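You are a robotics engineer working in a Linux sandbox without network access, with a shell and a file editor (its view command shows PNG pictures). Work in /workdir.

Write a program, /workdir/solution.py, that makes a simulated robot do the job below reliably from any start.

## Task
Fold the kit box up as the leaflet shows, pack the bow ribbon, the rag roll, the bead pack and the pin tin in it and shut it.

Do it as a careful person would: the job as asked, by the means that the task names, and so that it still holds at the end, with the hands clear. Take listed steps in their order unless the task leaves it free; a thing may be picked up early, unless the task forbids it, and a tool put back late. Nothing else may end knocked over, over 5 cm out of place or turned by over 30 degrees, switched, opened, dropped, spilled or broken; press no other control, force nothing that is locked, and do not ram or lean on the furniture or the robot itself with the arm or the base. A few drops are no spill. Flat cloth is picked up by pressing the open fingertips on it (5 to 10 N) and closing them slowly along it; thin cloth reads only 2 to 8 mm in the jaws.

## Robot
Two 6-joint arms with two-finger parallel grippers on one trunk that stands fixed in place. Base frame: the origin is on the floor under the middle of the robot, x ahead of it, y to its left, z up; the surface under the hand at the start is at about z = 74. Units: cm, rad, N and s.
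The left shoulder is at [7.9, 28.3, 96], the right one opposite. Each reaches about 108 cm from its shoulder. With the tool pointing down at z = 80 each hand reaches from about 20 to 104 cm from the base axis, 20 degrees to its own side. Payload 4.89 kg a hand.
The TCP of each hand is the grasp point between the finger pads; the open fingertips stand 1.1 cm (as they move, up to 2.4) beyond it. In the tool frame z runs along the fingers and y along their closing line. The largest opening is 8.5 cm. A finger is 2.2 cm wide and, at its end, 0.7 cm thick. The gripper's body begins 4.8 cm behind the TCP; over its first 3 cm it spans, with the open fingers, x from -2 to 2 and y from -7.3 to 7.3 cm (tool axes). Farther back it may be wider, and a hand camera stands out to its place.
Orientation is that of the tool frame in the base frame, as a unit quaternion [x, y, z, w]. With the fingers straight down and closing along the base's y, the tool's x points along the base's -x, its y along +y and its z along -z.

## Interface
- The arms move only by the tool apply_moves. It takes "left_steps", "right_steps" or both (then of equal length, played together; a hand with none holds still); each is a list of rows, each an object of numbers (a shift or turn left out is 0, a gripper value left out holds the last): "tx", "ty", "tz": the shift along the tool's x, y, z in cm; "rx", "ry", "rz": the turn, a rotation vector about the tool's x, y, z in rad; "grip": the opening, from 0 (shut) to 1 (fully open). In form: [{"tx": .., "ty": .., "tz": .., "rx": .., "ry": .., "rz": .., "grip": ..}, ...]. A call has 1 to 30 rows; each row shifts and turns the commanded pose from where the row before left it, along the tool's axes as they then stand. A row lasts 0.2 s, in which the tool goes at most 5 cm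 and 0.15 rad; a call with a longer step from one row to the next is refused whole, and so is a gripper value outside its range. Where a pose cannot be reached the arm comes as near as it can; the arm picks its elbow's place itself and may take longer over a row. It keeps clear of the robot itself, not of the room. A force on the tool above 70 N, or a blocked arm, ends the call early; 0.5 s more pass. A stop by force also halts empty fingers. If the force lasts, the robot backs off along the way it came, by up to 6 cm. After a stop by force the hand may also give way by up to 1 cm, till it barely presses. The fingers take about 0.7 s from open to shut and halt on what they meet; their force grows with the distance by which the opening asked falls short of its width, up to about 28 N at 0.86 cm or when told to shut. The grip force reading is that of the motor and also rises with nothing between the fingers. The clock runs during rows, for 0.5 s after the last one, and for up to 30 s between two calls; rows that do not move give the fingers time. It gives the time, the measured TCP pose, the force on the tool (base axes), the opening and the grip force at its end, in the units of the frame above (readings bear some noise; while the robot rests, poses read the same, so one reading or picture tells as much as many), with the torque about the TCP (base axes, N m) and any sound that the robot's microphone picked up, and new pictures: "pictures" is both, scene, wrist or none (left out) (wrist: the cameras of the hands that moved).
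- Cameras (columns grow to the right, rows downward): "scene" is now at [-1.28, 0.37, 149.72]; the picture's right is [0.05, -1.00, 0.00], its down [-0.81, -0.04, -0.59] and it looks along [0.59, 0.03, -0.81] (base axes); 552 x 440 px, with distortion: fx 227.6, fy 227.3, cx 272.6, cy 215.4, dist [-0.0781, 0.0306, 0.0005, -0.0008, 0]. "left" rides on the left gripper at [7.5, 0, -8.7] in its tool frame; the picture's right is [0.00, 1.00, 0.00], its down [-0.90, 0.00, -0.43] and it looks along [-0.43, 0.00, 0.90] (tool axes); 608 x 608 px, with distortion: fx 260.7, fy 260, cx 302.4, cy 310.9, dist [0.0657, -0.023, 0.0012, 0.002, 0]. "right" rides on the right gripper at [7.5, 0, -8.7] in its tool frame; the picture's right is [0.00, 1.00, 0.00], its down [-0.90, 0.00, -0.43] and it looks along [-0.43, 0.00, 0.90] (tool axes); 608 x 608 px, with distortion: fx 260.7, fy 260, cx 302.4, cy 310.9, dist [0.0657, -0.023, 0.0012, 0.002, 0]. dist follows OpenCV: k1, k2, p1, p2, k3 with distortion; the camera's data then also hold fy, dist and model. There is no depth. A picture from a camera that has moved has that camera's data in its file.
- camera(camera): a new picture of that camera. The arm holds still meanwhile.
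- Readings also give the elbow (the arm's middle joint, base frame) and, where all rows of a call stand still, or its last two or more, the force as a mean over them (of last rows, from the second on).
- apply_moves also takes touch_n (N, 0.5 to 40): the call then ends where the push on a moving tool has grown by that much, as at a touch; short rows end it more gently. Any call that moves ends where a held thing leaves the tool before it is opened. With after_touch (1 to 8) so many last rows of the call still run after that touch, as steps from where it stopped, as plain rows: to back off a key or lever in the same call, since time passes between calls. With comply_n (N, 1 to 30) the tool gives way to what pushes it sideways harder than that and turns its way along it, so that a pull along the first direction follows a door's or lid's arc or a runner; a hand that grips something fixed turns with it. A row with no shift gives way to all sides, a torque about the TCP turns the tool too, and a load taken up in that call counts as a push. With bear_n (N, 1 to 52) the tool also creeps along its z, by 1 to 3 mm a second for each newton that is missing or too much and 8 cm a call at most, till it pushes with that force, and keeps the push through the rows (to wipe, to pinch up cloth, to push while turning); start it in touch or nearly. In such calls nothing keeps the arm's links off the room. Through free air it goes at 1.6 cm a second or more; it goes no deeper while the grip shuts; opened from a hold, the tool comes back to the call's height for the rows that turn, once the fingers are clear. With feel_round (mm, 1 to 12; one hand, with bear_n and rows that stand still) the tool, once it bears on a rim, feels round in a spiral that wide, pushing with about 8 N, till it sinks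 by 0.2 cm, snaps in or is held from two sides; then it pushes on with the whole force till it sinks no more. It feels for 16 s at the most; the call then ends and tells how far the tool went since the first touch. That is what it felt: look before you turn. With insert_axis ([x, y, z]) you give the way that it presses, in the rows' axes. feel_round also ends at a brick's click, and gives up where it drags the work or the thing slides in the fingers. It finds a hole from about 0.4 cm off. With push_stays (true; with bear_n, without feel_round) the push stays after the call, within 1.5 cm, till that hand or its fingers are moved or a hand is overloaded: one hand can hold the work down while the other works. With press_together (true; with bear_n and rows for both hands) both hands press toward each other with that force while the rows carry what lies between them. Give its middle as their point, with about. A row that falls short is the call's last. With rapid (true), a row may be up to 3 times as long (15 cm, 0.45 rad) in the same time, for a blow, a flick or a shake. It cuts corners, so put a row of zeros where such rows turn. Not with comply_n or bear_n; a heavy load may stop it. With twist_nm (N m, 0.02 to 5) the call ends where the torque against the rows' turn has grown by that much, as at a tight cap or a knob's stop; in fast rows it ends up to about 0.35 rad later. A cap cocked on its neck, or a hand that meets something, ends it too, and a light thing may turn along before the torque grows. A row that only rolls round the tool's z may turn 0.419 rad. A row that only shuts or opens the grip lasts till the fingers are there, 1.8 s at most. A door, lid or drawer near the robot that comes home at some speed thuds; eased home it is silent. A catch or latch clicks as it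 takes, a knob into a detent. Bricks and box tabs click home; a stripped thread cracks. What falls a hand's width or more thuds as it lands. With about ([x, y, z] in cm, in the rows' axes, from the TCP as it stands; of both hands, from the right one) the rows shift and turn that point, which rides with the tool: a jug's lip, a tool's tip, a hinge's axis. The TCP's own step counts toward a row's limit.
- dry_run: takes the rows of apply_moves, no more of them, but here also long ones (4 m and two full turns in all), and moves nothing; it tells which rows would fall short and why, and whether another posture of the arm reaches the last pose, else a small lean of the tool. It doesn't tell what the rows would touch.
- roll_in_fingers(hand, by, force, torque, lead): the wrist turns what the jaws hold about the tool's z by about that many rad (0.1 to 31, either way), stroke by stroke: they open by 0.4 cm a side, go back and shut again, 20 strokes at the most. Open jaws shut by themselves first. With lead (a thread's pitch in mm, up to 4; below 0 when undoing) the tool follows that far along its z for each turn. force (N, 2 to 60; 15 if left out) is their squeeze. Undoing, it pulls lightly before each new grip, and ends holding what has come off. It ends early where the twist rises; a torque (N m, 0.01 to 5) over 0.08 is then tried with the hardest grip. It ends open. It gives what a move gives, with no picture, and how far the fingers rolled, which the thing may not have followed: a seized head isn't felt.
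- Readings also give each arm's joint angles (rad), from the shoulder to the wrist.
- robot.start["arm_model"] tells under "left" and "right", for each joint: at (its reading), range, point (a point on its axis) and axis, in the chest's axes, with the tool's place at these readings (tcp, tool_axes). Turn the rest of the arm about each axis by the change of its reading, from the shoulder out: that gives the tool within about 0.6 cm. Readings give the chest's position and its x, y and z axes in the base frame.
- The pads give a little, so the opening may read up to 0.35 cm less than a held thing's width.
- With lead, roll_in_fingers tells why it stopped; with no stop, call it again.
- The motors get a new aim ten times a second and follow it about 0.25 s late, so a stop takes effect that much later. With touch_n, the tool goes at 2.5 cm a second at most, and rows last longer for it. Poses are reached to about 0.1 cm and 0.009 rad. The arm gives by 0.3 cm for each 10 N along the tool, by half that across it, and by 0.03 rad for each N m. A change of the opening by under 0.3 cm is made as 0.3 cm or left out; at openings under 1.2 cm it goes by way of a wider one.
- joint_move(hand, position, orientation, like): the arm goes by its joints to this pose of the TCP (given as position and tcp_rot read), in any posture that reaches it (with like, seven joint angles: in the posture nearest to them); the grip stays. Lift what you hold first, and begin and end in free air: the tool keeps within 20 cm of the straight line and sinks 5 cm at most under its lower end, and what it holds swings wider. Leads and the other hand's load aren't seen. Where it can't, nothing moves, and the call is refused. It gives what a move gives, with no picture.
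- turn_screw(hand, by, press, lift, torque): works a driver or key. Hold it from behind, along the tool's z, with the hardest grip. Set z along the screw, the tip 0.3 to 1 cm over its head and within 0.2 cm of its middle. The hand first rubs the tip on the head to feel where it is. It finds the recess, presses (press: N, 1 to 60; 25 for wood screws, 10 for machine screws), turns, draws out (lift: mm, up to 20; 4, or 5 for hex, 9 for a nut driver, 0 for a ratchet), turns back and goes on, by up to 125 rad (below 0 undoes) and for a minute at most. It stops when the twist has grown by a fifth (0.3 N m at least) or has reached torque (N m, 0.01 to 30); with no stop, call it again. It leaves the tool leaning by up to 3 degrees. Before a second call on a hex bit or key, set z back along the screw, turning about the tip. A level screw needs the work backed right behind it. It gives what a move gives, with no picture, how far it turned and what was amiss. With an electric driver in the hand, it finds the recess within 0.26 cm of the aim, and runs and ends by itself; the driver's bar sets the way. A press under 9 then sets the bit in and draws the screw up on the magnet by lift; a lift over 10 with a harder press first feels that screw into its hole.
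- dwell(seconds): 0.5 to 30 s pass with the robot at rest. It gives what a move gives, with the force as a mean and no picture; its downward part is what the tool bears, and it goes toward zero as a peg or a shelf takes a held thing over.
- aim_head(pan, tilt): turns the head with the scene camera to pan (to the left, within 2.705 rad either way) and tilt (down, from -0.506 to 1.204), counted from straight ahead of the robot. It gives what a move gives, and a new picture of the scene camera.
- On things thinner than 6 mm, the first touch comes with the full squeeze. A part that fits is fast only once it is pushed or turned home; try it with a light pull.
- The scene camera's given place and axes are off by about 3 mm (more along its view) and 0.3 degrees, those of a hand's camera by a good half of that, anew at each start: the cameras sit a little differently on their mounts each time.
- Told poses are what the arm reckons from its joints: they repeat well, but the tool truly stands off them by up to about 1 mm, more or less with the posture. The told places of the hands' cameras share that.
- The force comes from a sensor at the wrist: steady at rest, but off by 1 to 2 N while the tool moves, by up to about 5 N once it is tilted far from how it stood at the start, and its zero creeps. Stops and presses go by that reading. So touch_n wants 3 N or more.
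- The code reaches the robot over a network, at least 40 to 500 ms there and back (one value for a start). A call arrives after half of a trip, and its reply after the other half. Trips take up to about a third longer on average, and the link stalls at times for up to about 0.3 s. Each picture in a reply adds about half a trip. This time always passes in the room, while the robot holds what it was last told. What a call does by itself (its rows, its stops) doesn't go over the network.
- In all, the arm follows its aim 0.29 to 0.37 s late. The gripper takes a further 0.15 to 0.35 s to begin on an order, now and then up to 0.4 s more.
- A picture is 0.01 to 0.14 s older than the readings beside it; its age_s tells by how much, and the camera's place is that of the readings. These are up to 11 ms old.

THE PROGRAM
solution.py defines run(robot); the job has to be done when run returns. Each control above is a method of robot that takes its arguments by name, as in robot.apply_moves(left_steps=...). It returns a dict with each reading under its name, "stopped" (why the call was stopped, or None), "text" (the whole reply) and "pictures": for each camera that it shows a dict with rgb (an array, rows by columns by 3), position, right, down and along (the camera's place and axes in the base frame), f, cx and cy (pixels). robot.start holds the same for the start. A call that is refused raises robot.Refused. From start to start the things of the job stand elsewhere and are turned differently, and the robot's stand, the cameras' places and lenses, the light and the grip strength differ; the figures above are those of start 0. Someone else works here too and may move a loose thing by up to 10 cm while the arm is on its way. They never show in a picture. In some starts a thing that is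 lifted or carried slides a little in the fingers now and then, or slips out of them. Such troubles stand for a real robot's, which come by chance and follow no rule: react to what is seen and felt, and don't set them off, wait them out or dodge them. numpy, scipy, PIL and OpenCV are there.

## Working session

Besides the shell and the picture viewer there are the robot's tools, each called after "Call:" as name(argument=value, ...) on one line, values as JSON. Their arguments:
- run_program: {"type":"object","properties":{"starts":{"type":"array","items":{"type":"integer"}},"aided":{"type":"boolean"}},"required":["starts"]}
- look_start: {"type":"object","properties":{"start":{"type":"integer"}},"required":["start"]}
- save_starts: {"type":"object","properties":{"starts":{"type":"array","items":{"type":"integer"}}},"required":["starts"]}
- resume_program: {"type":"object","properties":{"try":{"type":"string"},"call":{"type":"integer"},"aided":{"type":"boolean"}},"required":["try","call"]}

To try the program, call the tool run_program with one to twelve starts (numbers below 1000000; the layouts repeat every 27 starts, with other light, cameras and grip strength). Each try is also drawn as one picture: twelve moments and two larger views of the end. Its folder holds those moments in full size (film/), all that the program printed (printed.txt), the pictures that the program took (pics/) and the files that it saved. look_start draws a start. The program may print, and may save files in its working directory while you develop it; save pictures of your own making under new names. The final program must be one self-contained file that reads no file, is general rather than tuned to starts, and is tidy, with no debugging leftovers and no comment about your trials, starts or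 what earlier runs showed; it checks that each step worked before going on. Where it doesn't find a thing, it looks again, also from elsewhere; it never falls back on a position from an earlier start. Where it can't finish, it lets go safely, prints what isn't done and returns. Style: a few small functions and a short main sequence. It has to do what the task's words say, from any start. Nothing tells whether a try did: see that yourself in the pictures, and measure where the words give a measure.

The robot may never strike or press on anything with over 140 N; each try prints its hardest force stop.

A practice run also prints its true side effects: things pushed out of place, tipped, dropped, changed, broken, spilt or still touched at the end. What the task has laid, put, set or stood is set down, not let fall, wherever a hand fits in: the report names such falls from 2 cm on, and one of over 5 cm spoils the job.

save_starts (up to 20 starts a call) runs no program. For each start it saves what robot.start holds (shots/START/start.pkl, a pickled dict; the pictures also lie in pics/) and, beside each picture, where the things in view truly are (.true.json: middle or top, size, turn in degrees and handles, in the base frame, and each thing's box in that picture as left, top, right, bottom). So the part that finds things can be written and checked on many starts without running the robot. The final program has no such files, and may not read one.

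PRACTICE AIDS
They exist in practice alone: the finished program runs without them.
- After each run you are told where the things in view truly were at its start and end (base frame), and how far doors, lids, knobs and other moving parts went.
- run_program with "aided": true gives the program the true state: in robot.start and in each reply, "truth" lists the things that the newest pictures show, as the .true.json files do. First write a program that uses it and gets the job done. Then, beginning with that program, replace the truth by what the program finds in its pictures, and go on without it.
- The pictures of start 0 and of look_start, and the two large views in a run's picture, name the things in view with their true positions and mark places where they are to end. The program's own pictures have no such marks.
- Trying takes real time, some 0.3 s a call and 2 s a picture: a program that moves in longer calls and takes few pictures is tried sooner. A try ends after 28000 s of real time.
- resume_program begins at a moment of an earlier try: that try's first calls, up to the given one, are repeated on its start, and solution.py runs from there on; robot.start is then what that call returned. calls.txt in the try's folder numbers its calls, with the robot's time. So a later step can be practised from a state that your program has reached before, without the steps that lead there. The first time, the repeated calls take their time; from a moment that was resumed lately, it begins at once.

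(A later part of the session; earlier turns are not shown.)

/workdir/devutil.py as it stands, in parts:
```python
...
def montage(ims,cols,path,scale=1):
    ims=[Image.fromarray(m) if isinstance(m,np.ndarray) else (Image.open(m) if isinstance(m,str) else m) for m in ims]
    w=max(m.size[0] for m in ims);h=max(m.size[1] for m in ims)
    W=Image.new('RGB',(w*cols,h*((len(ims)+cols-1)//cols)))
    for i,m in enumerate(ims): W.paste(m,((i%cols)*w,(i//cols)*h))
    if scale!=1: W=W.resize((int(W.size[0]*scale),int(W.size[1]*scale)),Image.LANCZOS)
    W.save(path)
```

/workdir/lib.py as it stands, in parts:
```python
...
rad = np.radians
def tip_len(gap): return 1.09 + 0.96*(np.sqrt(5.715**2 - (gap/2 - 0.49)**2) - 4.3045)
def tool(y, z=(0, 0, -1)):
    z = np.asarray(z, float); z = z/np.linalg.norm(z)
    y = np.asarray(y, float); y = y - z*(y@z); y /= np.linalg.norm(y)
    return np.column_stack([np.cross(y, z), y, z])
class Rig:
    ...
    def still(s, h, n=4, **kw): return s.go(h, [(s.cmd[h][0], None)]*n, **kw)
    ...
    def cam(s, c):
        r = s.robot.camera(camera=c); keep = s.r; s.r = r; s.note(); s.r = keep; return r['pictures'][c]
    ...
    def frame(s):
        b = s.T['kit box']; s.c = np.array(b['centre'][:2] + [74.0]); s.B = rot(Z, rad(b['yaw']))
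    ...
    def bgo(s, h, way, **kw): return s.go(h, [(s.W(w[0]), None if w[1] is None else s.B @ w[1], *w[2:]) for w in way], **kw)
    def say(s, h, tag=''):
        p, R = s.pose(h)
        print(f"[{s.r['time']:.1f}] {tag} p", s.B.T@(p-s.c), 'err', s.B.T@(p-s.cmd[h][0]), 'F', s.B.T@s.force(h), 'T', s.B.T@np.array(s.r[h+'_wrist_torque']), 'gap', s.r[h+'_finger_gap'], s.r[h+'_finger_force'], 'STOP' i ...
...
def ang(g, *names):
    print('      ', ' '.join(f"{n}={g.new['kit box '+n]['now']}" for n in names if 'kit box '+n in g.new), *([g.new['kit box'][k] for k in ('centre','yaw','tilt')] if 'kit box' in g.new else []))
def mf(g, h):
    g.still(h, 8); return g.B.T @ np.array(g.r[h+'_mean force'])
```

Call:
run_program(starts=[2], aided=true)

```text
start 2: the program ran to its end; ended at 193 s after 50 calls; force stops 0; side effects: kit is still touched; picture: runs/009_start2/film.png
truly, at the start (base frame, cm): kit box middle [72.4, -25.8, 74.1], turned -124.0 degrees; bow ribbon middle [65.7, 14.5, 76.1], turned 142.0 degrees; kit box inside top [72.5, -25.8, 74.3], turned -124.0 degrees; rag roll middle [60.5, 7.8, 76.2], turned 142.0 degrees; bead pack middle [55.4, 1.3, 76.1], turned 142.0 degrees; pin tin middle [50.3, -5.2, 76.0], turned 142.0 degrees; goods board middle [58.0, 4.6, 74.4], turned 142.0 degrees; kit box left front ear middle [69.8, -8.6, 74.1], turned to -0.0 degrees (shut 90.0, open 0.0); kit box right side middle [65.2, -36.4, 74.1], turned to -0.0 degrees (shut 90.0, open 0.0); kit box right back ear middle [75.0, -42.9, 74.1], turned to 0.0 degrees (shut 90.0, open 0.0); kit box inner wall middle [57.7, -15.8, 74.1], turned to -0.0 degrees (shut 90.0, open 0.0); kit box wall top middle [60.1, -17.5, 74.1], turned to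 -0.0 degrees (shut 90.0, open 0.0); kit box right front ear middle [55.5, -29.8, 74.1], turned to -0.0 degrees (shut 90.0, open 0.0); kit box back wall middle [82.2, -32.4, 74.1], turned to -0.0 degrees (shut 90.0, open 0.0); kit box right lid wing middle [85.3, -48.6, 74.1], turned to 0.0 degrees (shut 90.0, open 0.0); kit box front wall middle [62.6, -19.1, 74.1], turned to -0.0 degrees (shut 90.0, open 0.0)
truly, at the end (base frame, cm): kit box middle [72.6, -25.7, 74.1], turned -123.0 degrees; bow ribbon middle [65.7, 14.5, 76.1], turned 142.0 degrees; kit box inside top [72.7, -25.8, 74.3], turned -123.0 degrees; rag roll middle [60.5, 7.8, 76.2], turned 142.0 degrees; bead pack middle [55.4, 1.3, 76.1], turned 142.0 degrees; pin tin middle [50.3, -5.2, 76.0], turned 142.0 degrees; kit box front wall middle [62.7, -19.2, 74.1], turned to 0.0 degrees (shut 90.0, open 0.0); kit box right side middle [66.4, -35.0, 76.6], turned to 67.3 degrees (shut 90.0, open 0.0); kit box wall top middle [60.2, -17.5, 74.2], turned to -0.0 degrees (shut 90.0, open 0.0); kit box right front ear middle [56.6, -28.5, 76.6], turned to -0.0 degrees (shut 90.0, open 0.0); kit box inner wall middle [57.8, -15.9, 74.2], turned to -0.0 degrees (shut 90.0, open 0.0); kit box left side middle [79.6, -15.0, 74.2], turned to 0.0 degrees (shut 90.0, open 0.0); kit box left front ear middle [69.8, -8.5, 74.2], turned to 0.0 degrees (shut 90.0, open 0.0); kit box right back ear middle [76.2, -41.5, 76.6], turned to -0.0 degrees (shut 90.0, open 0.0); kit box back wall middle [82.4, -32.2, 74.1], turned to 0.0 degrees (shut 90.0, open 0.0); kit box left back ear middle [89.4, -21.5, 74.2], turned to 0.0 degrees (shut 90.0, open 0.0)
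truly, parts that move: kit box left front ear turns from 90 (shut) to 0 (open) degrees: -0 at the start, -0 to -0 on the way, 0 at the end; kit box right side turns from 90 (shut) to 0 (open) degrees: -0 at the start, -0 to 118.5 on the way, 67.3 at the end; kit box right back ear turns from 90 (shut) to 0 (open) degrees: 0 at the start, 0 to 0 on the way, -0 at the end; kit box inner wall turns from 90 (shut) to 0 (open) degrees: -0 at the start, -0 to -0 on the way, -0 at the end; kit box wall top turns from 90 (shut) to 0 (open) degrees: -0 at the start, -0 to -0 on the way, -0 at the end; kit box right front ear turns from 90 (shut) to 0 (open) degrees: -0 at the start, -0 to -0 on the way, -0 at the end; kit box back wall turns from 90 (shut) to 0 (open) degrees: -0 at the start, -0 to -0 on the way, 0 at the end; kit box right lid wing turns from 90 (shut) to 0 (open) degrees: 0 at the start, 0 to 0 on the way, 0 at the end
[7.3]  p [-0.15 -5.68  2.81] err [ 0.   -0.02  0.92] F [ 0.02 -3.61 18.4 ] T [-0.25 -0.02 -0.07] gap 0.0 15.0 
[28.9]  p [16.36 -2.97 -1.41] err [-0.05  0.03  0.05] F [2.27 0.93 0.7 ] T [ 0.05 -0.02  0.19] gap 0.0 18.3 
th 10 F [-0.45  0.97 -4.56] M -18.3       right side=11.8 [72.4, -25.8, 74.1] -124.0 0
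    back -8       right side=1.3 [72.4, -25.8, 74.1] -124.0 0
th 20 F [ 2.55 -0.79 -3.98] M -17.3       right side=21.2 [72.5, -25.7, 74.1] -124.0 0
    back -8       right side=8.3 [72.5, -25.7, 74.1] -124.0 0
th 30 F [ 2.74  0.37 -3.76] M -17.9       right side=31.2 [72.5, -25.7, 74.1] -124.0 0
    back -8       right side=14.1 [72.5, -25.7, 74.1] -124.0 0
th 45 F [ 3.17  1.88 -3.5 ] M -18.5       right side=46.7 [72.6, -25.7, 74.1] -124.0 0
    back 0       right side=23.2 [72.6, -25.7, 74.1] -124.0 0
th 60 F [ 2.79 -1.04 -2.98] M -15.7       right side=65.4 [72.6, -25.7, 74.1] -124.0 0
    back 15       right side=34.2 [72.6, -25.7, 74.1] -124.0 0
th 75 F [ 3.04 -0.48 -3.24] M -15.0       right side=79.0 [72.6, -25.7, 74.1] -124.0 0
    back 30       right side=42.6 [72.6, -25.7, 74.1] -124.0 0
th 90 F [ 2.75 -0.33 -2.31] M -11.1       right side=91.8 [72.6, -25.7, 74.1] -124.0 0
    back 45       right side=51.9 [72.6, -25.7, 74.1] -124.0 0
th 105 F [ 3.41 -0.93 -1.59] M -11.8       right side=104.7 [72.6, -25.7, 74.1] -123.0 0
    back 60       right side=68.3 [72.6, -25.7, 74.1] -123.0 0
th 120 F [ 3.59 -1.3  -0.54] M -12.0       right side=118.5 [72.6, -25.7, 74.1] -123.0 0
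    back 75       right side=80.1 [72.6, -25.7, 74.1] -123.0 0
       right side=67.3 [72.6, -25.7, 74.1] -123.0 0
       right side=67.3 [72.6, -25.7, 74.1] -123.0 0
       right side=67.3 [72.6, -25.7, 74.1] -123.0 0
       right side=67.3 [72.6, -25.7, 74.1] -123.0 0
```

```bash
cd /workdir; cat >> lib.py <<'E'
def pinch(H, u, L, th, gap, press, sgn=1, cmd=None, drop=0.0):
    """outer pad on the edge of a panel raised by th, inner tip pressed on the floor"""
    B = H + (L*np.cos(th) + 0.15*np.sin(th))*u + (0.15 + L*np.sin(th) - 0.15*np.cos(th) - drop)*Z
    phi = np.arcsin((B[2] - 0.3)/(gap + (0.7 if B[2] > 0.3 else 0)))
    e = np.cos(phi)*u + np.sin(phi)*Z; z = np.sin(phi)*u - np.cos(phi)*Z
    return B - e*gap/2 - z*tip_len(gap) - press*Z, tool(sgn*e, z), gap if cmd is None else cmd
E
cat > exp.py <<'E'
def run(robot):
    g = Rig(robot); g.frame(); h = 'right'
    u = -X; H = 10.15*u; L = 5.35
    for press, g1, dg in ((0.5, 7.6, 0.3), (0.8, 7.6, 0.3), (0.8, 7.0, 0.0), (1.2, 7.6, 0.3)):
        print('== press', press, g1, dg)
        g.bgo(h, [pinch(H + 2*Z, u, L+0.4, 0, 8.4, 0)]); g.still(h, 2)
        g.bgo(h, [pinch(H, u, L+0.4, 0, 8.4, 0), pinch(H, u, L+0.4, 0, 8.4, press)], step=0.5); g.say(h, 'press')
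        g.bgo(h, [pinch(H, u, L+0.2, 0, 8.0, press)]*2 + [pinch(H, u, L-0.05, 0, g1, press)]*3, pictures='wrist'); g.say(h, 'close')
        gap = g1
        for th in (4, 10, 20, 35):
            gap -= dg
            g.bgo(h, [pinch(H, u, L-0.05, rad(th-2), gap+dg/2, press, cmd=gap), pinch(H, u, L-0.05, rad(th), gap, press)], pictures='wrist'); g.say(h, f'th {th}'); ang(g, 'left side')
            if g.new['kit box left side']['now'] < th/3: break
        w = pinch(H, u, L, rad(th), gap, -0.3)
        g.bgo(h, [w, (w[0], w[1], 8.4)]); g.still(h, pictures='wrist'); ang(g, 'left side')
        if g.new['kit box left side']['now'] > 5: break
        g.frame()
E
cat lib.py exp.py > solution.py
```

```text
(no output)
```

Call:
run_program(starts=[1], aided=true)

```text
start 1: the program ran to its end; ended at 35 s after 19 calls; force stops 0; side effects: kit is still touched; picture: runs/010_start1/film.png
truly, at the start (base frame, cm): kit box middle [47.4, -51.3, 74.1], turned 170.0 degrees; bow ribbon middle [69.0, -13.4, 76.1], turned 106.0 degrees; kit box inside top [47.4, -51.5, 74.3], turned 170.0 degrees; rag roll middle [60.8, -15.8, 76.2], turned 106.0 degrees; bead pack middle [53.0, -18.0, 76.1], turned 106.0 degrees; pin tin middle [45.0, -20.3, 76.0], turned 106.0 degrees; kit box back wall middle [45.3, -63.0, 74.1], turned to -0.0 degrees (shut 90.0, open 0.0); kit box lid middle [43.4, -74.1, 74.1], turned to 0.0 degrees (shut 90.0, open 0.0); kit box left back ear middle [58.0, -65.1, 74.1], turned to 0.0 degrees (shut 90.0, open 0.0); kit box left lid wing middle [54.9, -76.5, 74.1], turned to 0.0 degrees (shut 90.0, open 0.0); kit box right back ear middle [32.8, -60.6, 74.1], turned to 0.0 degrees (shut 90.0, open 0.0); kit box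 right lid wing middle [31.7, -72.4, 74.1], turned to 0.0 degrees (shut 90.0, open 0.0); kit box lid flap middle [41.4, -84.8, 74.1], turned to 0.0 degrees (shut 90.0, open 0.0); kit box left side middle [60.0, -53.6, 74.1], turned to 0.0 degrees (shut 90.0, open 0.0); kit box right side middle [34.8, -49.1, 74.1], turned to 0.0 degrees (shut 90.0, open 0.0); goods board middle [57.0, -16.9, 74.4], turned 106.0 degrees
truly, at the end (base frame, cm): kit box middle [47.7, -51.4, 74.1], turned 170.0 degrees; bow ribbon middle [69.0, -13.4, 76.1], turned 106.0 degrees; kit box inside top [47.7, -51.6, 74.3], turned 170.0 degrees; rag roll middle [60.8, -15.8, 76.2], turned 106.0 degrees; bead pack middle [53.0, -18.0, 76.1], turned 106.0 degrees; pin tin middle [45.0, -20.3, 76.0], turned 106.0 degrees; kit box left side middle [60.3, -53.7, 74.6], turned to 10.4 degrees (shut 90.0, open 0.0); kit box left front ear middle [62.3, -42.1, 74.6], turned to 0.0 degrees (shut 90.0, open 0.0); kit box left back ear middle [58.2, -65.2, 74.6], turned to 0.0 degrees (shut 90.0, open 0.0); kit box front wall middle [49.8, -39.8, 74.2], turned to 0.0 degrees (shut 90.0, open 0.0); kit box back wall middle [45.6, -63.0, 74.1], turned to 0.0 degrees (shut 90.0, open 0.0); kit box wall top middle [50.3, -36.8, 74.2], turned to -0.0 degrees (shut 90.0, open 0.0); box leaflet middle [79.3, -52.6, 87.3], turned -98.0 degrees; kit box inner wall middle [50.8, -33.9, 74.2], turned to -0.0 degrees (shut 90.0, open 0.0); kit box right side middle [35.1, -49.1, 74.2], turned to 0.0 degrees (shut 90.0, open 0.0); kit box lid middle [43.6, -74.2, 74.1], turned to -0.0 degrees (shut 90.0, open 0.0)
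truly, parts that move: kit box back wall turns from 90 (shut) to 0 (open) degrees: -0 at the start, -0 to 0.1 on the way, 0 at the end; kit box lid turns from 90 (shut) to 0 (open) degrees: 0 at the start, 0 to 0 on the way, -0 at the end; kit box left back ear turns from 90 (shut) to 0 (open) degrees: 0 at the start, 0 to 0 on the way, 0 at the end; kit box left lid wing turns from 90 (shut) to 0 (open) degrees: 0 at the start, 0 to 0.1 on the way, 0.1 at the end; kit box right back ear turns from 90 (shut) to 0 (open) degrees: 0 at the start, 0 to 0 on the way, 0 at the end; kit box right lid wing turns from 90 (shut) to 0 (open) degrees: 0 at the start, 0 to 0 on the way, 0 at the end; kit box lid flap turns from 90 (shut) to 0 (open) degrees: 0 at the start, 0 to 0 on the way, 0 at the end; kit box left side turns from 90 (shut) to 0 (open) degrees: 0 at the start, 0 to 31.5 on the way, 10.4 at the end
== press 0.5 7.6 0.3
[6.6] press p [-11.81  -0.01   1.24] err [-0.06 -0.01  0.46] F [ 1.92 -1.08 12.  ] T [-0.02 -0.07 -0.01] gap 8.56 1.5 
[8.4] close p [-11.86  -0.01   1.55] err [-0.15 -0.01  0.47] F [-1.23  0.09 10.6 ] T [-0.1   0.05 -0.01] gap 7.76 6.2 
[9.8] th 4 p [-11.85   0.01   1.75] err [-0.07  0.01  0.38] F [ 0.17 -0.38  9.3 ] T [-0.05 -0.46 -0.02] gap 7.52 8.5 
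       left side=2.4 [47.6, -51.3, 74.1] 170.0 0
[12.5] th 10 p [-11.86   0.     2.12] err [-0.08  0.    0.36] F [-0.75 -0.94 10.2 ] T [ 0.04 -0.48 -0.04] gap 7.12 6.0 
       left side=7.7 [47.5, -51.3, 74.1] 170.0 0
   ! stopped in row 2 (right hand): the held thing left the tool; the commanded pose is now the measured one
[14.3] th 20 p [-11.51   0.     2.74] err [0. 0. 0.] F [-0.63  0.09  3.  ] T [-0.05 -0.15 -0.02] gap 6.64 0.1 STOP
       left side=0.0 [47.6, -51.3, 74.1] 170.0 0
       left side=0.0 [47.6, -51.3, 74.1] 170.0 0
== press 0.8 7.6 0.3
[22.2] press p [-11.86   0.03   1.21] err [-0.11  0.03  0.73] F [ 0.25 -0.87 20.6 ] T [-0.03 -0.28  0.02] gap 8.61 4.4 
[24.7] close p [-11.9    0.02   1.48] err [-0.2   0.02  0.7 ] F [-2.21 -2.42 19.5 ] T [-0.12  0.07  0.01] gap 7.92 9.6 
[26.7] th 4 p [-11.83   0.03   1.63] err [-0.05  0.03  0.56] F [-1.25 -0.42 16.8 ] T [ 0.02 -0.86  0.  ] gap 7.76 14.4 
       left side=2.0 [47.8, -51.4, 74.1] 170.0 0
[28.2] th 10 p [-11.83   0.02   2.03] err [-0.06  0.02  0.57] F [-0.46 -0.28 16.5 ] T [ 0.03 -0.7  -0.08] gap 7.36 13.8 
       left side=7.8 [47.8, -51.4, 74.1] 170.0 0
[30.3] th 20 p [-11.66   0.03   2.58] err [-0.11  0.03  0.58] F [-3.16 -1.67 17.7 ] T [ 0.08 -0.86 -0.02] gap 7.01 12.6 
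       left side=17.9 [47.8, -51.4, 74.1] 170.0 0
[32.0] th 35 p [-11.09   0.02   3.11] err [-0.16  0.02  0.44] F [-4.   -1.52 19.8 ] T [ 0.2  -0.32  0.1 ] gap 6.75 10.1 
       left side=31.5 [47.7, -51.4, 74.1] 170.0 0
   ! stopped in row 1 (right hand): the held thing left the tool; the commanded pose is now the measured one
       left side=10.4 [47.7, -51.4, 74.1] 170.0 0
```

```bash
cd /workdir; cat >> lib.py <<'E'
def prop(H, u, d, phi, gap, press, sgn=1, cmd=None):
    """inner fingertip on the card d inside the crease, tool leaning by phi"""
    e = np.cos(phi)*u + np.sin(phi)*Z; z = np.sin(phi)*u - np.cos(phi)*Z
    P = H - (d + 0.7)*u + (0.3 - press)*Z
    return P + (0.7 + gap/2)*e - z*tip_len(gap), tool(sgn*e, z), gap if cmd is None else cmd
def edge2d(L, th): return np.array([L*np.cos(th) + 0.15*np.sin(th), 0.15 + L*np.sin(th) - 0.15*np.cos(th)])
def gap_for(L, d, th, phi):
    P = np.array([-d-0.7, 0.3]); e = np.array([np.cos(phi), np.sin(phi)])
    if th - np.pi/2 < phi: return (edge2d(L, th) - P)@e - 0.7
    n = np.array([np.sin(th), -np.cos(th)])
    return (0.15 - (P - [0, 0.15])@n)/(e@n) - 0.7
def stick_phi(L, d, th, s):
    v = edge2d(L, th) - [-d-0.7, 0.3]
    return np.arctan2(v[1], v[0]) - np.arcsin(s/np.linalg.norm(v))
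E
cat > exp.py <<'E'
def run(robot):
    g = Rig(robot); g.frame(); h = 'right'; nm = 'left side'
    u = -X; H = 10.15*u; L = 5.35; press = 0.85
    def show(tag): g.cam(h); g.say(h, tag); ang(g, nm)
    def now(): return rad(g.T['kit box '+nm]['now'])
    g.bgo(h, [pinch(H + 2*Z, u, L+0.4, 0, 8.4, 0)]); g.still(h, 2)
    g.bgo(h, [pinch(H, u, L+0.4, 0, 8.4, 0), pinch(H, u, L+0.4, 0, 8.4, press)], step=0.5)
    g.bgo(h, [pinch(H, u, L+0.2, 0, 8.0, press)]*2 + [pinch(H, u, L-0.05, 0, 7.6, press)]*3)
    way = []; gap = 7.6
    for a, b in ((0, 4), (4, 10), (10, 20), (20, 30), (30, 42)):
        gap -= 0.3
        way += [pinch(H, u, L-0.05, rad((a+b)/2), gap+0.15, press, cmd=gap), pinch(H, u, L-0.05, rad(b), gap, press)]
    g.bgo(h, way); show('lever')
    w = pinch(H, u, L-0.05, rad(42), gap, press)
    g.bgo(h, [(w[0], w[1], 8.4)]); g.bgo(h, [(w[0] + 4*Z, w[1])]); g.bgo(h, [prop(H + 7*Z, u, 2.9, 0, 8.5, 0)]); show('free'); g.frame()
    d = 2.8; th0 = now(); press = 0.7
    g.bgo(h, [prop(H, u, d, 0, 8.5, -0.3)]); g.bgo(h, [prop(H, u, d, 0, 8.5, press)], step=0.5); show('pinned')
    s = edge2d(L, th0)[1] - 0.3
    for ths in ((th0, rad(30), rad(40), rad(50)), rad([60, 70, 80]), rad([90, 100, 110, 120])):
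        way = []
        for th in ths:
            phi = min(stick_phi(L, d, th, s), rad(28))
            way += [prop(H, u, d, phi, gap_for(L, d, th, phi) - 0.1, press)]*2
        g.bgo(h, way); show(f'deep {np.degrees(th):.0f} phi {np.degrees(phi):.0f} gap {way[-1][2]:.2f}')
    g.bgo(h, [prop(H, u, d, phi, x, -0.2) for x in np.linspace(way[-1][2], 8, 8)]); g.bgo(h, [prop(H + 7*Z, u, 5.3, 0, 8.5, 0)]); show('free'); g.frame()
    d = 5.2; press = 0.6
    g.bgo(h, [prop(H, u, d, rad(5), 8.5, -0.3)]); g.bgo(h, [prop(H, u, d, rad(5), 8.5, press)], step=0.5); show('pinned')
    for ths in ((65, 75, 85, 95), (105, 115, 125, 135), (143, 150), (158,), (166,)):
        way = []
        for th in ths:
            phi = rad(np.interp(th, (65, 120), (5, 20)))
            way += [prop(H, u, d, phi, gap_for(L, d, rad(th), phi), press)]*2
        g.bgo(h, way); show(f'over {th} gap {way[-1][2]:.2f}')
        if th >= 150:
            g.bgo(h, [prop(H, u, d, phi, x, press) for x in np.linspace(way[-1][2], 7.5, 10)]); show('back')
            g.bgo(h, [prop(H, u, d, phi, x, press) for x in np.linspace(7.5, way[-1][2], 10)])
    g.bgo(h, [prop(H, u, d, phi, x, press) for x in np.linspace(way[-1][2], 7.5, 10)])
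    g.bgo(h, [prop(H + 8*Z, u, 5.3, 0, 8.5, 0)]); show('free'); g.frame()
    R = tool(-X); z0 = 0.3 + 1.09
    g.bgo(h, [((0, 0, 8), R), ((0, 0, z0+0.3), R)]); f0 = mf(g, h); g.bgo(h, [((0, 0, z0-0.5), R)]); g.bgo(h, [((0, 1, z0-0.5), R)], step=0.2); print('drag', mf(g, h) - f0); show('drag')
    g.bgo(h, [((0, 0, 8), R)])
E
cat lib.py exp.py > solution.py
```

```text
(no output)
```

Call:
run_program(starts=[1], aided=true)

```text
start 1: the program ran to its end; ended at 84 s after 54 calls; force stops 0; side effects: none; picture: runs/011_start1/film.png
truly, at the start (base frame, cm): kit box middle [47.4, -51.3, 74.1], turned 170.0 degrees; bow ribbon middle [69.0, -13.4, 76.1], turned 106.0 degrees; kit box inside top [47.4, -51.5, 74.3], turned 170.0 degrees; rag roll middle [60.8, -15.8, 76.2], turned 106.0 degrees; bead pack middle [53.0, -18.0, 76.1], turned 106.0 degrees; pin tin middle [45.0, -20.3, 76.0], turned 106.0 degrees; kit box back wall middle [45.3, -63.0, 74.1], turned to -0.0 degrees (shut 90.0, open 0.0); kit box lid middle [43.4, -74.1, 74.1], turned to 0.0 degrees (shut 90.0, open 0.0); kit box left back ear middle [58.0, -65.1, 74.1], turned to 0.0 degrees (shut 90.0, open 0.0); kit box left lid wing middle [54.9, -76.5, 74.1], turned to 0.0 degrees (shut 90.0, open 0.0); kit box right back ear middle [32.8, -60.6, 74.1], turned to 0.0 degrees (shut 90.0, open 0.0); kit box right lid wing middle [31.7, -72.4, 74.1], turned to 0.0 degrees (shut 90.0, open 0.0); kit box lid flap middle [41.4, -84.8, 74.1], turned to 0.0 degrees (shut 90.0, open 0.0); kit box left side middle [60.0, -53.6, 74.1], turned to 0.0 degrees (shut 90.0, open 0.0); kit box right side middle [34.8, -49.1, 74.1], turned to 0.0 degrees (shut 90.0, open 0.0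); goods board middle [57.0, -16.9, 74.4], turned 106.0 degrees
truly, at the end (base frame, cm): kit box middle [48.4, -52.5, 74.2], turned 170.0 degrees; bow ribbon middle [69.0, -13.4, 76.1], turned 106.0 degrees; kit box inside top [48.4, -52.6, 74.3], turned 170.0 degrees; rag roll middle [60.8, -15.8, 76.2], turned 106.0 degrees; bead pack middle [53.0, -18.0, 76.1], turned 106.0 degrees; pin tin middle [45.0, -20.3, 76.0], turned 106.0 degrees; kit box front wall middle [50.4, -40.8, 74.2], turned to 0.0 degrees (shut 90.0, open 0.0); kit box back wall middle [46.4, -64.1, 74.1], turned to -0.0 degrees (shut 90.0, open 0.0); kit box right side middle [35.8, -50.3, 74.2], turned to 0.2 degrees (shut 90.0, open 0.0); kit box left side middle [61.0, -54.6, 74.6], turned to 10.3 degrees (shut 90.0, open 0.0); kit box wall top middle [50.9, -37.9, 74.2], turned to -0.0 degrees (shut 90.0, open 0.0); kit box right front ear middle [37.7, -38.8, 74.2], turned to 0.1 degrees (shut 90.0, open 0.0); kit box left front ear middle [62.9, -43.0, 74.6], turned to -0.0 degrees (shut 90.0, open 0.0); kit box inner wall middle [51.3, -35.0, 74.2], turned to -0.0 degrees (shut 90.0, open 0.0); kit box right back ear middle [33.8, -61.9, 74.2], turned to 0.2 degrees (shut 90.0, open 0.0); kit box left back ear middle [59.0, -66.2, 74.6], turned to 0.0 degrees (shut 90.0, open 0.0)
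truly, parts that move: kit box back wall turns from 90 (shut) to 0 (open) degrees: -0 at the start, -0 to -0 on the way, -0 at the end; kit box lid turns from 90 (shut) to 0 (open) degrees: 0 at the start, 0 to 0 on the way, -0 at the end; kit box left back ear turns from 90 (shut) to 0 (open) degrees: 0 at the start, 0 to 0 on the way, 0 at the end; kit box left lid wing turns from 90 (shut) to 0 (open) degrees: 0 at the start, 0 to 0.1 on the way, 0.1 at the end; kit box right back ear turns from 90 (shut) to 0 (open) degrees: 0 at the start, 0 to 0.2 on the way, 0.2 at the end; kit box right lid wing turns from 90 (shut) to 0 (open) degrees: 0 at the start, 0 to 0 on the way, 0 at the end; kit box lid flap turns from 90 (shut) to 0 (open) degrees: 0 at the start, 0 to 0 on the way, 0 at the end; kit box left side turns from 90 (shut) to 0 (open) degrees: 0 at the start, 0 to 34.8 on the way, 10.3 at the end
02] gap 7.36 1.7 
       left side=12.8 [46.3, -51.3, 74.1] 170.0 0
[25.9] deep 80 phi 28 gap 5.63 p [-8.79  0.03  3.  ] err [0.04 0.03 0.01] F [-1.63  0.63  2.8 ] T [ 0.07 -0.24 -0.02] gap 5.73 0.0 
       left side=12.7 [46.3, -51.3, 74.1] 170.0 0
[28.9] deep 120 phi 28 gap 2.31 p [-7.21 -0.02  2.63] err [-0.05 -0.02  0.03] F [-1.45 -0.97  3.1 ] T [ 0.11 -0.15 -0.09] gap 2.43 0.0 
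       left side=12.7 [46.3, -51.3, 74.1] 170.0 0
[33.5] free p [-9.   -0.02  8.43] err [ 0.1  -0.02  0.04] F [-0.13  0.18 -0.3 ] T [-0.03 -0.04 -0.01] gap 8.51 0.1 
       left side=12.7 [46.3, -51.3, 74.1] 170.0 0
[36.5] pinned p [-9.03  0.01  1.66] err [0.06 0.01 0.44] F [ 4.15 -1.1  14.  ] T [-0.02 -0.57 -0.01] gap 8.56 1.4 
       left side=9.8 [46.3, -51.3, 74.1] 170.0 0
[39.5] over 95 gap 5.92 p [-7.45  0.03  2.51] err [-0.07  0.03  0.12] F [-1.58 -1.4   2.8 ] T [ 0.02 -0.25 -0.02] gap 6.08 0.0 
       left side=10.1 [46.8, -51.4, 74.1] 170.0 0
[42.4] over 135 gap 3.95 p [-5.99 -0.04  2.76] err [-0.   -0.04  0.03] F [-2.24  0.01  2.4 ] T [ 0.08 -0.21 -0.04] gap 4.03 0.1 
       left side=10.1 [46.9, -51.4, 74.1] 170.0 0
[44.5] over 150 gap 3.18 p [-5.61  0.01  2.73] err [-0.01  0.01  0.05] F [-1.62 -1.2   2.1 ] T [ 0.01 -0.1  -0.03] gap 3.23 0.1 
       left side=10.1 [47.0, -51.4, 74.1] 170.0 0
[47.8] back p [-7.9   0.03  2.64] err [0.04 0.03 0.04] F [ 1.93 -0.57  5.  ] T [-0.02 -0.26 -0.03] gap 7.65 1.8 
       left side=10.1 [47.0, -51.5, 74.1] 170.0 0
[53.0] over 158 gap 2.62 p [-5.37 -0.02  2.68] err [-0.05 -0.02  0.05] F [-1.27 -1.44  3.2 ] T [ 0.07 -0.16 -0.05] gap 2.72 0.0 
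       left side=10.2 [47.3, -51.5, 74.1] 170.0 0
[56.3] back p [-7.87  0.    2.64] err [0.06 0.   0.04] F [ 1.67 -0.82  4.5 ] T [ 0.09 -0.21 -0.04] gap 7.65 1.8 
       left side=10.2 [47.4, -51.6, 74.1] 170.0 0
[60.9] over 166 gap 1.86 p [-4.94 -0.02  2.55] err [ 0.01 -0.02  0.01] F [-1.3   0.48  1.9 ] T [-0.08 -0.03  0.03] gap 1.95 0.0 
       left side=10.2 [47.8, -51.7, 74.1] 170.0 0
[64.2] back p [-7.78  0.01  2.7 ] err [0.15 0.01 0.1 ] F [ 1.11 -1.12  5.  ] T [ 0.05 -0.33 -0.04] gap 7.65 2.1 
       left side=10.3 [47.9, -51.7, 74.1] 170.0 0
[71.9] free p [-8.99 -0.02  9.34] err [ 0.11 -0.02 -0.05] F [0.16 0.23 0.1 ] T [-0.04  0.02 -0.02] gap 8.51 0.1 
       left side=10.3 [48.4, -51.8, 74.1] 170.0 0
drag [ 1.88 -5.25 12.53]
[82.4] drag p [0.03 0.8  1.34] err [ 0.03 -0.2   0.45] F [ 1.25 -5.36 12.8 ] T [-0.04 -0.07 -0.03] gap 8.61 1.7 
       left side=10.3 [48.4, -52.5, 74.1] 170.0 0
```

```bash
cd /workdir; cut -c1-170 $(ls -d runs/* | tail -1)/printed.txt | head -12
```

```text
   ! stopped in row 10 (right hand): the held thing left the tool; the commanded pose is now the measured one
[12.2] lever p [-10.62   0.01   3.05] err [0. 0. 0.] F [-1.94 -1.66  3.3 ] T [ 0.13 -0.29 -0.11] gap 6.11 0.0 STOP
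       left side=8.4 [47.7, -51.4, 74.1] 170.0 0
[17.3] free p [-11.47  -0.01   8.35] err [ 0.03 -0.01 -0.04] F [-0.23  0.16 -0.1 ] T [-0.01 -0.07 -0.02] gap 8.45 0.2 
       left side=8.4 [47.2, -51.3, 74.1] 170.0 0
[20.3] pinned p [-11.56  -0.03   1.26] err [ 0.04 -0.03  0.57] F [ 4.34 -2.18 16.  ] T [-0.06 -0.88 -0.03] gap 8.56 4.6 
       left side=8.4 [47.2, -51.4, 74.1] 170.0 0
[23.4] deep 50 phi 25 gap 7.22 p [-9.9  -0.02  2.85] err [-0.01 -0.02  0.01] F [-2.18 -0.28  3.2 ] T [ 0.01 -0.5  -0.02] gap 7.36 1.7 
       left side=12.8 [46.3, -51.3, 74.1] 170.0 0
[25.9] deep 80 phi 28 gap 5.63 p [-8.79  0.03  3.  ] err [0.04 0.03 0.01] F [-1.63  0.63  2.8 ] T [ 0.07 -0.24 -0.02] gap 5.73 0.0 
       left side=12.7 [46.3, -51.3, 74.1] 170.0 0
[28.9] deep 120 phi 28 gap 2.31 p [-7.21 -0.02  2.63] err [-0.05 -0.02  0.03] F [-1.45 -0.97  3.1 ] T [ 0.11 -0.15 -0.09] gap 2.43 0.0 
```

```bash
cd /workdir; python3 -c "
from devutil import *
import glob
f=sorted(glob.glob('runs/011_start1/pics/*right.png'))[1:10]
montage([Image.open(x).crop((54,258,554,608)) for x in f],3,'m1.png',1)"
```

```text
(no output)
```

View /workdir/m1.png

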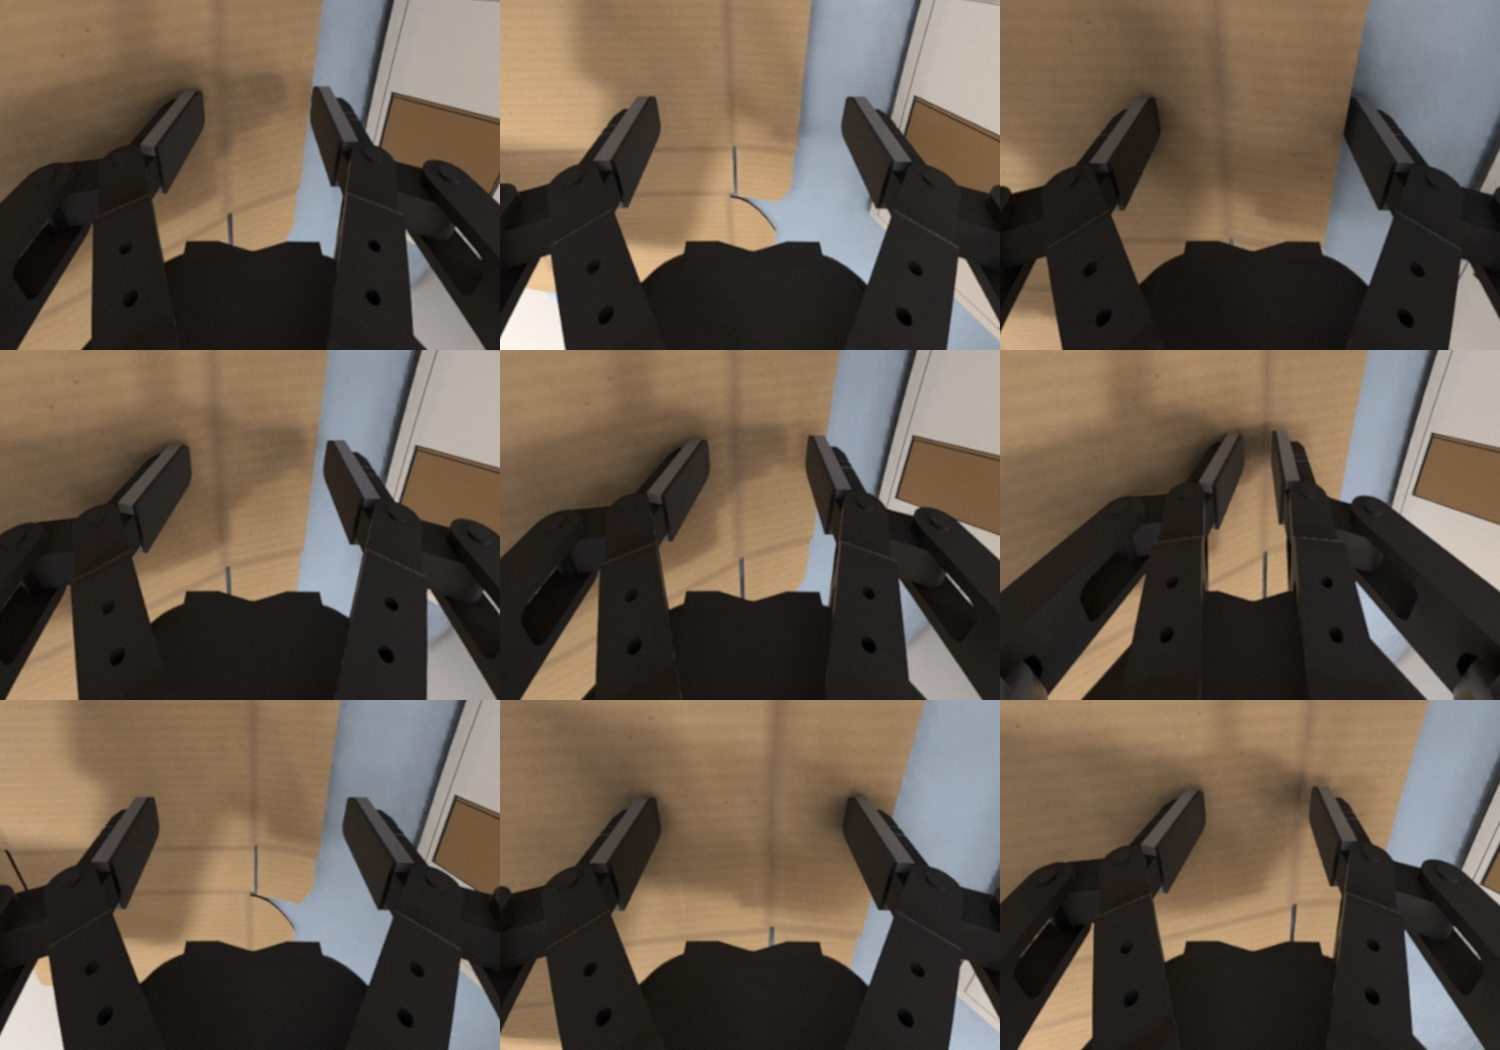

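```bash
cd /workdir; cat >> lib.py <<'E'
def axes(u, phi): return np.cos(phi)*u + np.sin(phi)*Z, np.sin(phi)*u - np.cos(phi)*Z
def wedge(H, u, L, th, phi, s, sgn=1, cmd=0, gap=None, down=0.0):
    """the panel's edge lies s deep on the outer pad"""
    e, z = axes(u, phi); E = edge2d(L, th); a = min(th - phi, np.pi/2)
    if gap is None: gap = s/np.tan(a) + 0.3/np.sin(a)
    return H + E[0]*u + (E[1] - down)*Z - e*gap/2 + (s - tip_len(gap))*z, tool(sgn*e, z), cmd
def hold(H, u, th, r, sgn=1, gap=0, down=0.0):
    """fingertips at r from the crease in the plane of a panel at th"""
    e, z = axes(u, th - np.pi/2)
    return H + (0.15 - down)*Z - z*(r + tip_len(gap)), tool(sgn*e, z), gap
E
cat > exp.py <<'E'
def run(robot):
    g = Rig(robot); g.frame(); h = 'right'; nm = 'left side'
    u = -X; H = 10.15*u; L = 5.35; press = 0.85
    def show(tag): g.cam(h); g.say(h, tag); ang(g, nm)
    def now(): return rad(g.T['kit box '+nm]['now'])
    g.bgo(h, [pinch(H + 2*Z, u, L+0.4, 0, 8.4, 0)]); g.still(h, 2)
    g.bgo(h, [pinch(H, u, L+0.4, 0, 8.4, 0), pinch(H, u, L+0.4, 0, 8.4, press)], step=0.5)
    g.bgo(h, [pinch(H, u, L+0.2, 0, 8.0, press)]*2 + [pinch(H, u, L-0.05, 0, 7.5, press)]*3)
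    way = [pinch(H, u, L-0.05, rad(t), gp, press, cmd=c) for t, gp, c in ((3, 7.5, 7.2), (8, 7.4, 7.2), (15, 7.2, 6.9), (22, 7.1, 6.9), (29, 7.0, 6.9))]
    g.bgo(h, way); show('lever')
    w = way[-1]
    g.bgo(h, [(w[0] + 0.3*u + 0.3*Z, w[1], 8.0)]); g.bgo(h, [(w[0] + 4*Z + u, w[1])]); show('free'); g.frame()
    th0 = now(); al = rad(-10); s = (edge2d(L, th0)[1] - 0.25)/np.cos(al)
    g.bgo(h, [wedge(H + 3*Z + 0.6*u, u, L, th0, al, s, cmd=5, gap=5)]); g.bgo(h, [wedge(H + 0.6*u, u, L, th0, al, s, cmd=5, gap=5)]); show('ready')
    g.bgo(h, [wedge(H, u, L, th0, al, s, cmd=3, gap=3)]); show('touch')
    g.bgo(h, [wedge(H, u, L, th0 + rad(8), al, s)]*3); show('shut')
    g.bgo(h, [wedge(H, u, L, rad(t), al, s, down=0.1) for t in (30, 37, 45, 52, 60)]); show('60')
    g.bgo(h, [wedge(H, u, L, rad(t), rad(t-75), s, down=0.1) for t in (70, 80, 90)]); show('90')
    g.bgo(h, [wedge(H, u, L, rad(t), rad(t-85), s, down=0.0) for t in (80, 70, 60)]); show('back')
    g.bgo(h, [hold(H, u, rad(60), 4.3, gap=4)]); g.still(h); show('open'); g.frame()
    g.bgo(h, [hold(H, u, rad(65), 2.3, gap=4)]); g.bgo(h, [hold(H, u, rad(65), 2.3, gap=0)]); g.still(h); show('deep')
    g.bgo(h, [hold(H, u, rad(t), 2.3, down=0.1) for t in range(70, 121, 5)]); show('120')
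    g.bgo(h, [hold(H, u, rad(t), 2.3) for t in range(115, 69, -5)]); g.bgo(h, [hold(H, u, rad(70), 2.3, gap=3)]); g.bgo(h, [hold(H, u, rad(70), 8, gap=3)]); show('free'); g.frame()
    R = tool(Y)
    def top(th, c=0.0, up=0.0):
        return (H + (L - c)*np.cos(th)*u + (0.15 + (L - c)*np.sin(th) + 0.15*abs(np.cos(th)) + 2.42 + up)*Z, R, 0)
    for goal in (150, 160, 168):
        th0 = now()
        g.bgo(h, [top(th0, up=2)]); g.bgo(h, [top(th0, up=0.4)]); g.bgo(h, [top(th0, 0.25)], step=0.3); show('top')
        g.bgo(h, [top(t, np.interp(t, rad([100, 140]), [0.25, 0.05])) for t in np.linspace(th0, rad(goal), 16)]); show(f'over {goal}')
        g.bgo(h, [top(t, -0.3) for t in rad(np.linspace(goal, 100, 8))] + [top(rad(90), up=3)]); show('free'); g.frame()
E
cat lib.py exp.py > solution.py
```

```text
(no output)
```

Call:
run_program(starts=[1], aided=true)

```text
start 1: the program ran to its end; ended at 87 s after 59 calls; force stops 0; side effects: none; picture: runs/012_start1/film.png
truly, at the start (base frame, cm): kit box middle [47.4, -51.3, 74.1], turned 170.0 degrees; bow ribbon middle [69.0, -13.4, 76.1], turned 106.0 degrees; kit box inside top [47.4, -51.5, 74.3], turned 170.0 degrees; rag roll middle [60.8, -15.8, 76.2], turned 106.0 degrees; bead pack middle [53.0, -18.0, 76.1], turned 106.0 degrees; pin tin middle [45.0, -20.3, 76.0], turned 106.0 degrees; kit box back wall middle [45.3, -63.0, 74.1], turned to -0.0 degrees (shut 90.0, open 0.0); kit box lid middle [43.4, -74.1, 74.1], turned to 0.0 degrees (shut 90.0, open 0.0); kit box left back ear middle [58.0, -65.1, 74.1], turned to 0.0 degrees (shut 90.0, open 0.0); kit box left lid wing middle [54.9, -76.5, 74.1], turned to 0.0 degrees (shut 90.0, open 0.0); kit box right back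 ear middle [32.8, -60.6, 74.1], turned to 0.0 degrees (shut 90.0, open 0.0); kit box right lid wing middle [31.7, -72.4, 74.1], turned to 0.0 degrees (shut 90.0, open 0.0); kit box lid flap middle [41.4, -84.8, 74.1], turned to 0.0 degrees (shut 90.0, open 0.0); kit box left side middle [60.0, -53.6, 74.1], turned to 0.0 degrees (shut 90.0, open 0.0); kit box right side middle [34.8, -49.1, 74.1], turned to 0.0 degrees (shut 90.0, open 0.0); goods board middle [57.0, -16.9, 74.4], turned 106.0 degrees
truly, at the end (base frame, cm): kit box middle [47.2, -51.3, 74.1], turned 170.0 degrees; bow ribbon middle [69.0, -13.4, 76.1], turned 106.0 degrees; kit box inside top [47.2, -51.5, 74.3], turned 170.0 degrees; rag roll middle [60.8, -15.8, 76.2], turned 106.0 degrees; bead pack middle [53.0, -18.0, 76.1], turned 106.0 degrees; pin tin middle [45.0, -20.3, 76.0], turned 106.0 degrees; kit box left side middle [59.8, -53.5, 74.4], turned to 6.4 degrees (shut 90.0, open 0.0); kit box left front ear middle [61.8, -42.0, 74.4], turned to 0.0 degrees (shut 90.0, open 0.0); kit box left back ear middle [57.8, -65.1, 74.4], turned to 0.1 degrees (shut 90.0, open 0.0); kit box front wall middle [49.2, -39.7, 74.2], turned to 0.0 degrees (shut 90.0, open 0.0); kit box back wall middle [45.2, -63.0, 74.1], turned to -0.0 degrees (shut 90.0, open 0.0); kit box wall top middle [49.8, -36.7, 74.2], turned to -0.0 degrees (shut 90.0, open 0.0); box leaflet middle [79.3, -52.6, 87.3], turned -98.0 degrees; kit box inner wall middle [50.3, -33.9, 74.2], turned to -0.0 degrees (shut 90.0, open 0.0); kit box right side middle [34.6, -49.1, 74.2], turned to 0.0 degrees (shut 90.0, open 0.0); kit box left lid wing middle [54.8, -76.5, 74.2], turned to 0.0 degrees (shut 90.0, open 0.0)
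truly, parts that move: kit box back wall turns from 90 (shut) to 0 (open) degrees: -0 at the start, -0 to -0 on the way, -0 at the end; kit box lid turns from 90 (shut) to 0 (open) degrees: 0 at the start, 0 to 0 on the way, 0 at the end; kit box left back ear turns from 90 (shut) to 0 (open) degrees: 0 at the start, 0 to 0.1 on the way, 0.1 at the end; kit box left lid wing turns from 90 (shut) to 0 (open) degrees: 0 at the start, 0 to 0 on the way, 0 at the end; kit box right back ear turns from 90 (shut) to 0 (open) degrees: 0 at the start, 0 to 0.1 on the way, 0.1 at the end; kit box right lid wing turns from 90 (shut) to 0 (open) degrees: 0 at the start, 0 to 0 on the way, 0 at the end; kit box lid flap turns from 90 (shut) to 0 (open) degrees: 0 at the start, 0 to 0 on the way, 0 at the end; kit box left side turns from 90 (shut) to 0 (open) degrees: 0 at the start, 0 to 25.1 on the way, 6.4 at the end
26.9] 90 p [-9.62 -0.03  7.25] err [-0.04 -0.03  0.  ] F [-0.33  0.14  0.  ] T [-0.05 -0.04 -0.01] gap 0.0 27.4 
       left side=7.0 [47.2, -51.3, 74.2] 170.0 0
[29.6] back p [-13.61  -0.08   6.6 ] err [ 0.02 -0.08  0.03] F [-0.13  0.18  0.5 ] T [-0.03  0.01  0.01] gap 0.0 27.4 
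       left side=7.0 [47.2, -51.3, 74.2] 170.0 0
[33.4] open p [-13.48  -0.02   5.85] err [-0.06 -0.02  0.03] F [0.48 1.3  0.7 ] T [-0.18  0.11 -0.07] gap 4.0 0.0 
       left side=7.0 [47.2, -51.3, 74.2] 170.0 0
[38.4] deep p [-12.19   0.02   4.49] err [-0.04  0.02  0.06] F [-0.03  1.31 -0.3 ] T [-0.19 -0.05 -0.06] gap 0.0 28.1 
       left side=7.0 [47.2, -51.3, 74.2] 170.0 0
[41.9] 120 p [-7.85 -0.05  4.16] err [-0.06 -0.05  0.02] F [-1.24 -1.03  0.5 ] T [ 0.08 -0.22 -0.07] gap 0.0 27.5 
       left side=7.0 [47.2, -51.3, 74.2] 170.0 0
[48.2] free p [-13.7   -0.04   9.78] err [-0.01 -0.04 -0.1 ] F [ 0.07  1.33 -0.7 ] T [-0.17 -0.02 -0.07] gap 3.01 0.0 
       left side=7.0 [47.2, -51.3, 74.2] 170.0 0
[54.5] top p [-15.25   0.     3.31] err [-0.04  0.   -0.03] F [-0.18 -0.13  1.  ] T [-0.02  0.02  0.01] gap 0.0 24.0 
       left side=6.1 [47.2, -51.3, 74.2] 170.0 0
[59.0] over 150 p [-5.59 -0.04  5.31] err [-0.03 -0.04 -0.04] F [-0.93 -0.47  0.6 ] T [ 0.05 -0.16  0.03] gap 0.0 27.1 
       left side=6.4 [47.2, -51.3, 74.2] 170.0 0
[62.1] free p [-10.2   -0.03  10.88] err [-0.05 -0.03 -0.04] F [ 0.31 -0.05 -0.3 ] T [ 0.    0.05 -0.01] gap 0.0 27.1 
       left side=6.4 [47.2, -51.3, 74.2] 170.0 0
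[66.4] top p [-15.27   0.02   3.26] err [-0.05  0.02 -0.03] F [0.26 0.25 1.4 ] T [-0.13  0.04  0.02] gap 0.0 23.8 
       left side=5.9 [47.2, -51.3, 74.2] 170.0 0
[70.9] over 160 p [-5.2   0.02  4.53] err [-0.03  0.02  0.01] F [-0.13 -0.43  1.1 ] T [ 0.07 -0.03 -0.01] gap 0.0 27.5 
       left side=6.4 [47.2, -51.3, 74.2] 170.0 0
[74.1] free p [-10.23  -0.05  10.88] err [-0.08 -0.05 -0.04] F [ 0.16  0.23 -0.2 ] T [-0.04  0.02  0.  ] gap 0.0 27.5 
       left side=6.4 [47.2, -51.3, 74.2] 170.0 0
[78.4] top p [-15.3    0.02   3.31] err [-0.08  0.02  0.02] F [ 0.01 -0.61  1.3 ] T [ 0.02 -0.03 -0.01] gap 0.0 24.3 
       left side=6.2 [47.2, -51.3, 74.1] 170.0 0
[82.9] over 168 p [-4.98 -0.04  3.83] err [-0.01 -0.04  0.01] F [0.23 0.45 0.7 ] T [-0.08  0.03  0.01] gap 0.0 27.9 
       left side=6.4 [47.2, -51.3, 74.1] 170.0 0
[86.0] free p [-10.18  -0.09  10.86] err [-0.03 -0.09 -0.06] F [-0.35  0.24  0.  ] T [-0.05 -0.05 -0.02] gap 0.0 27.0 
       left side=6.4 [47.2, -51.3, 74.1] 170.0 0
```

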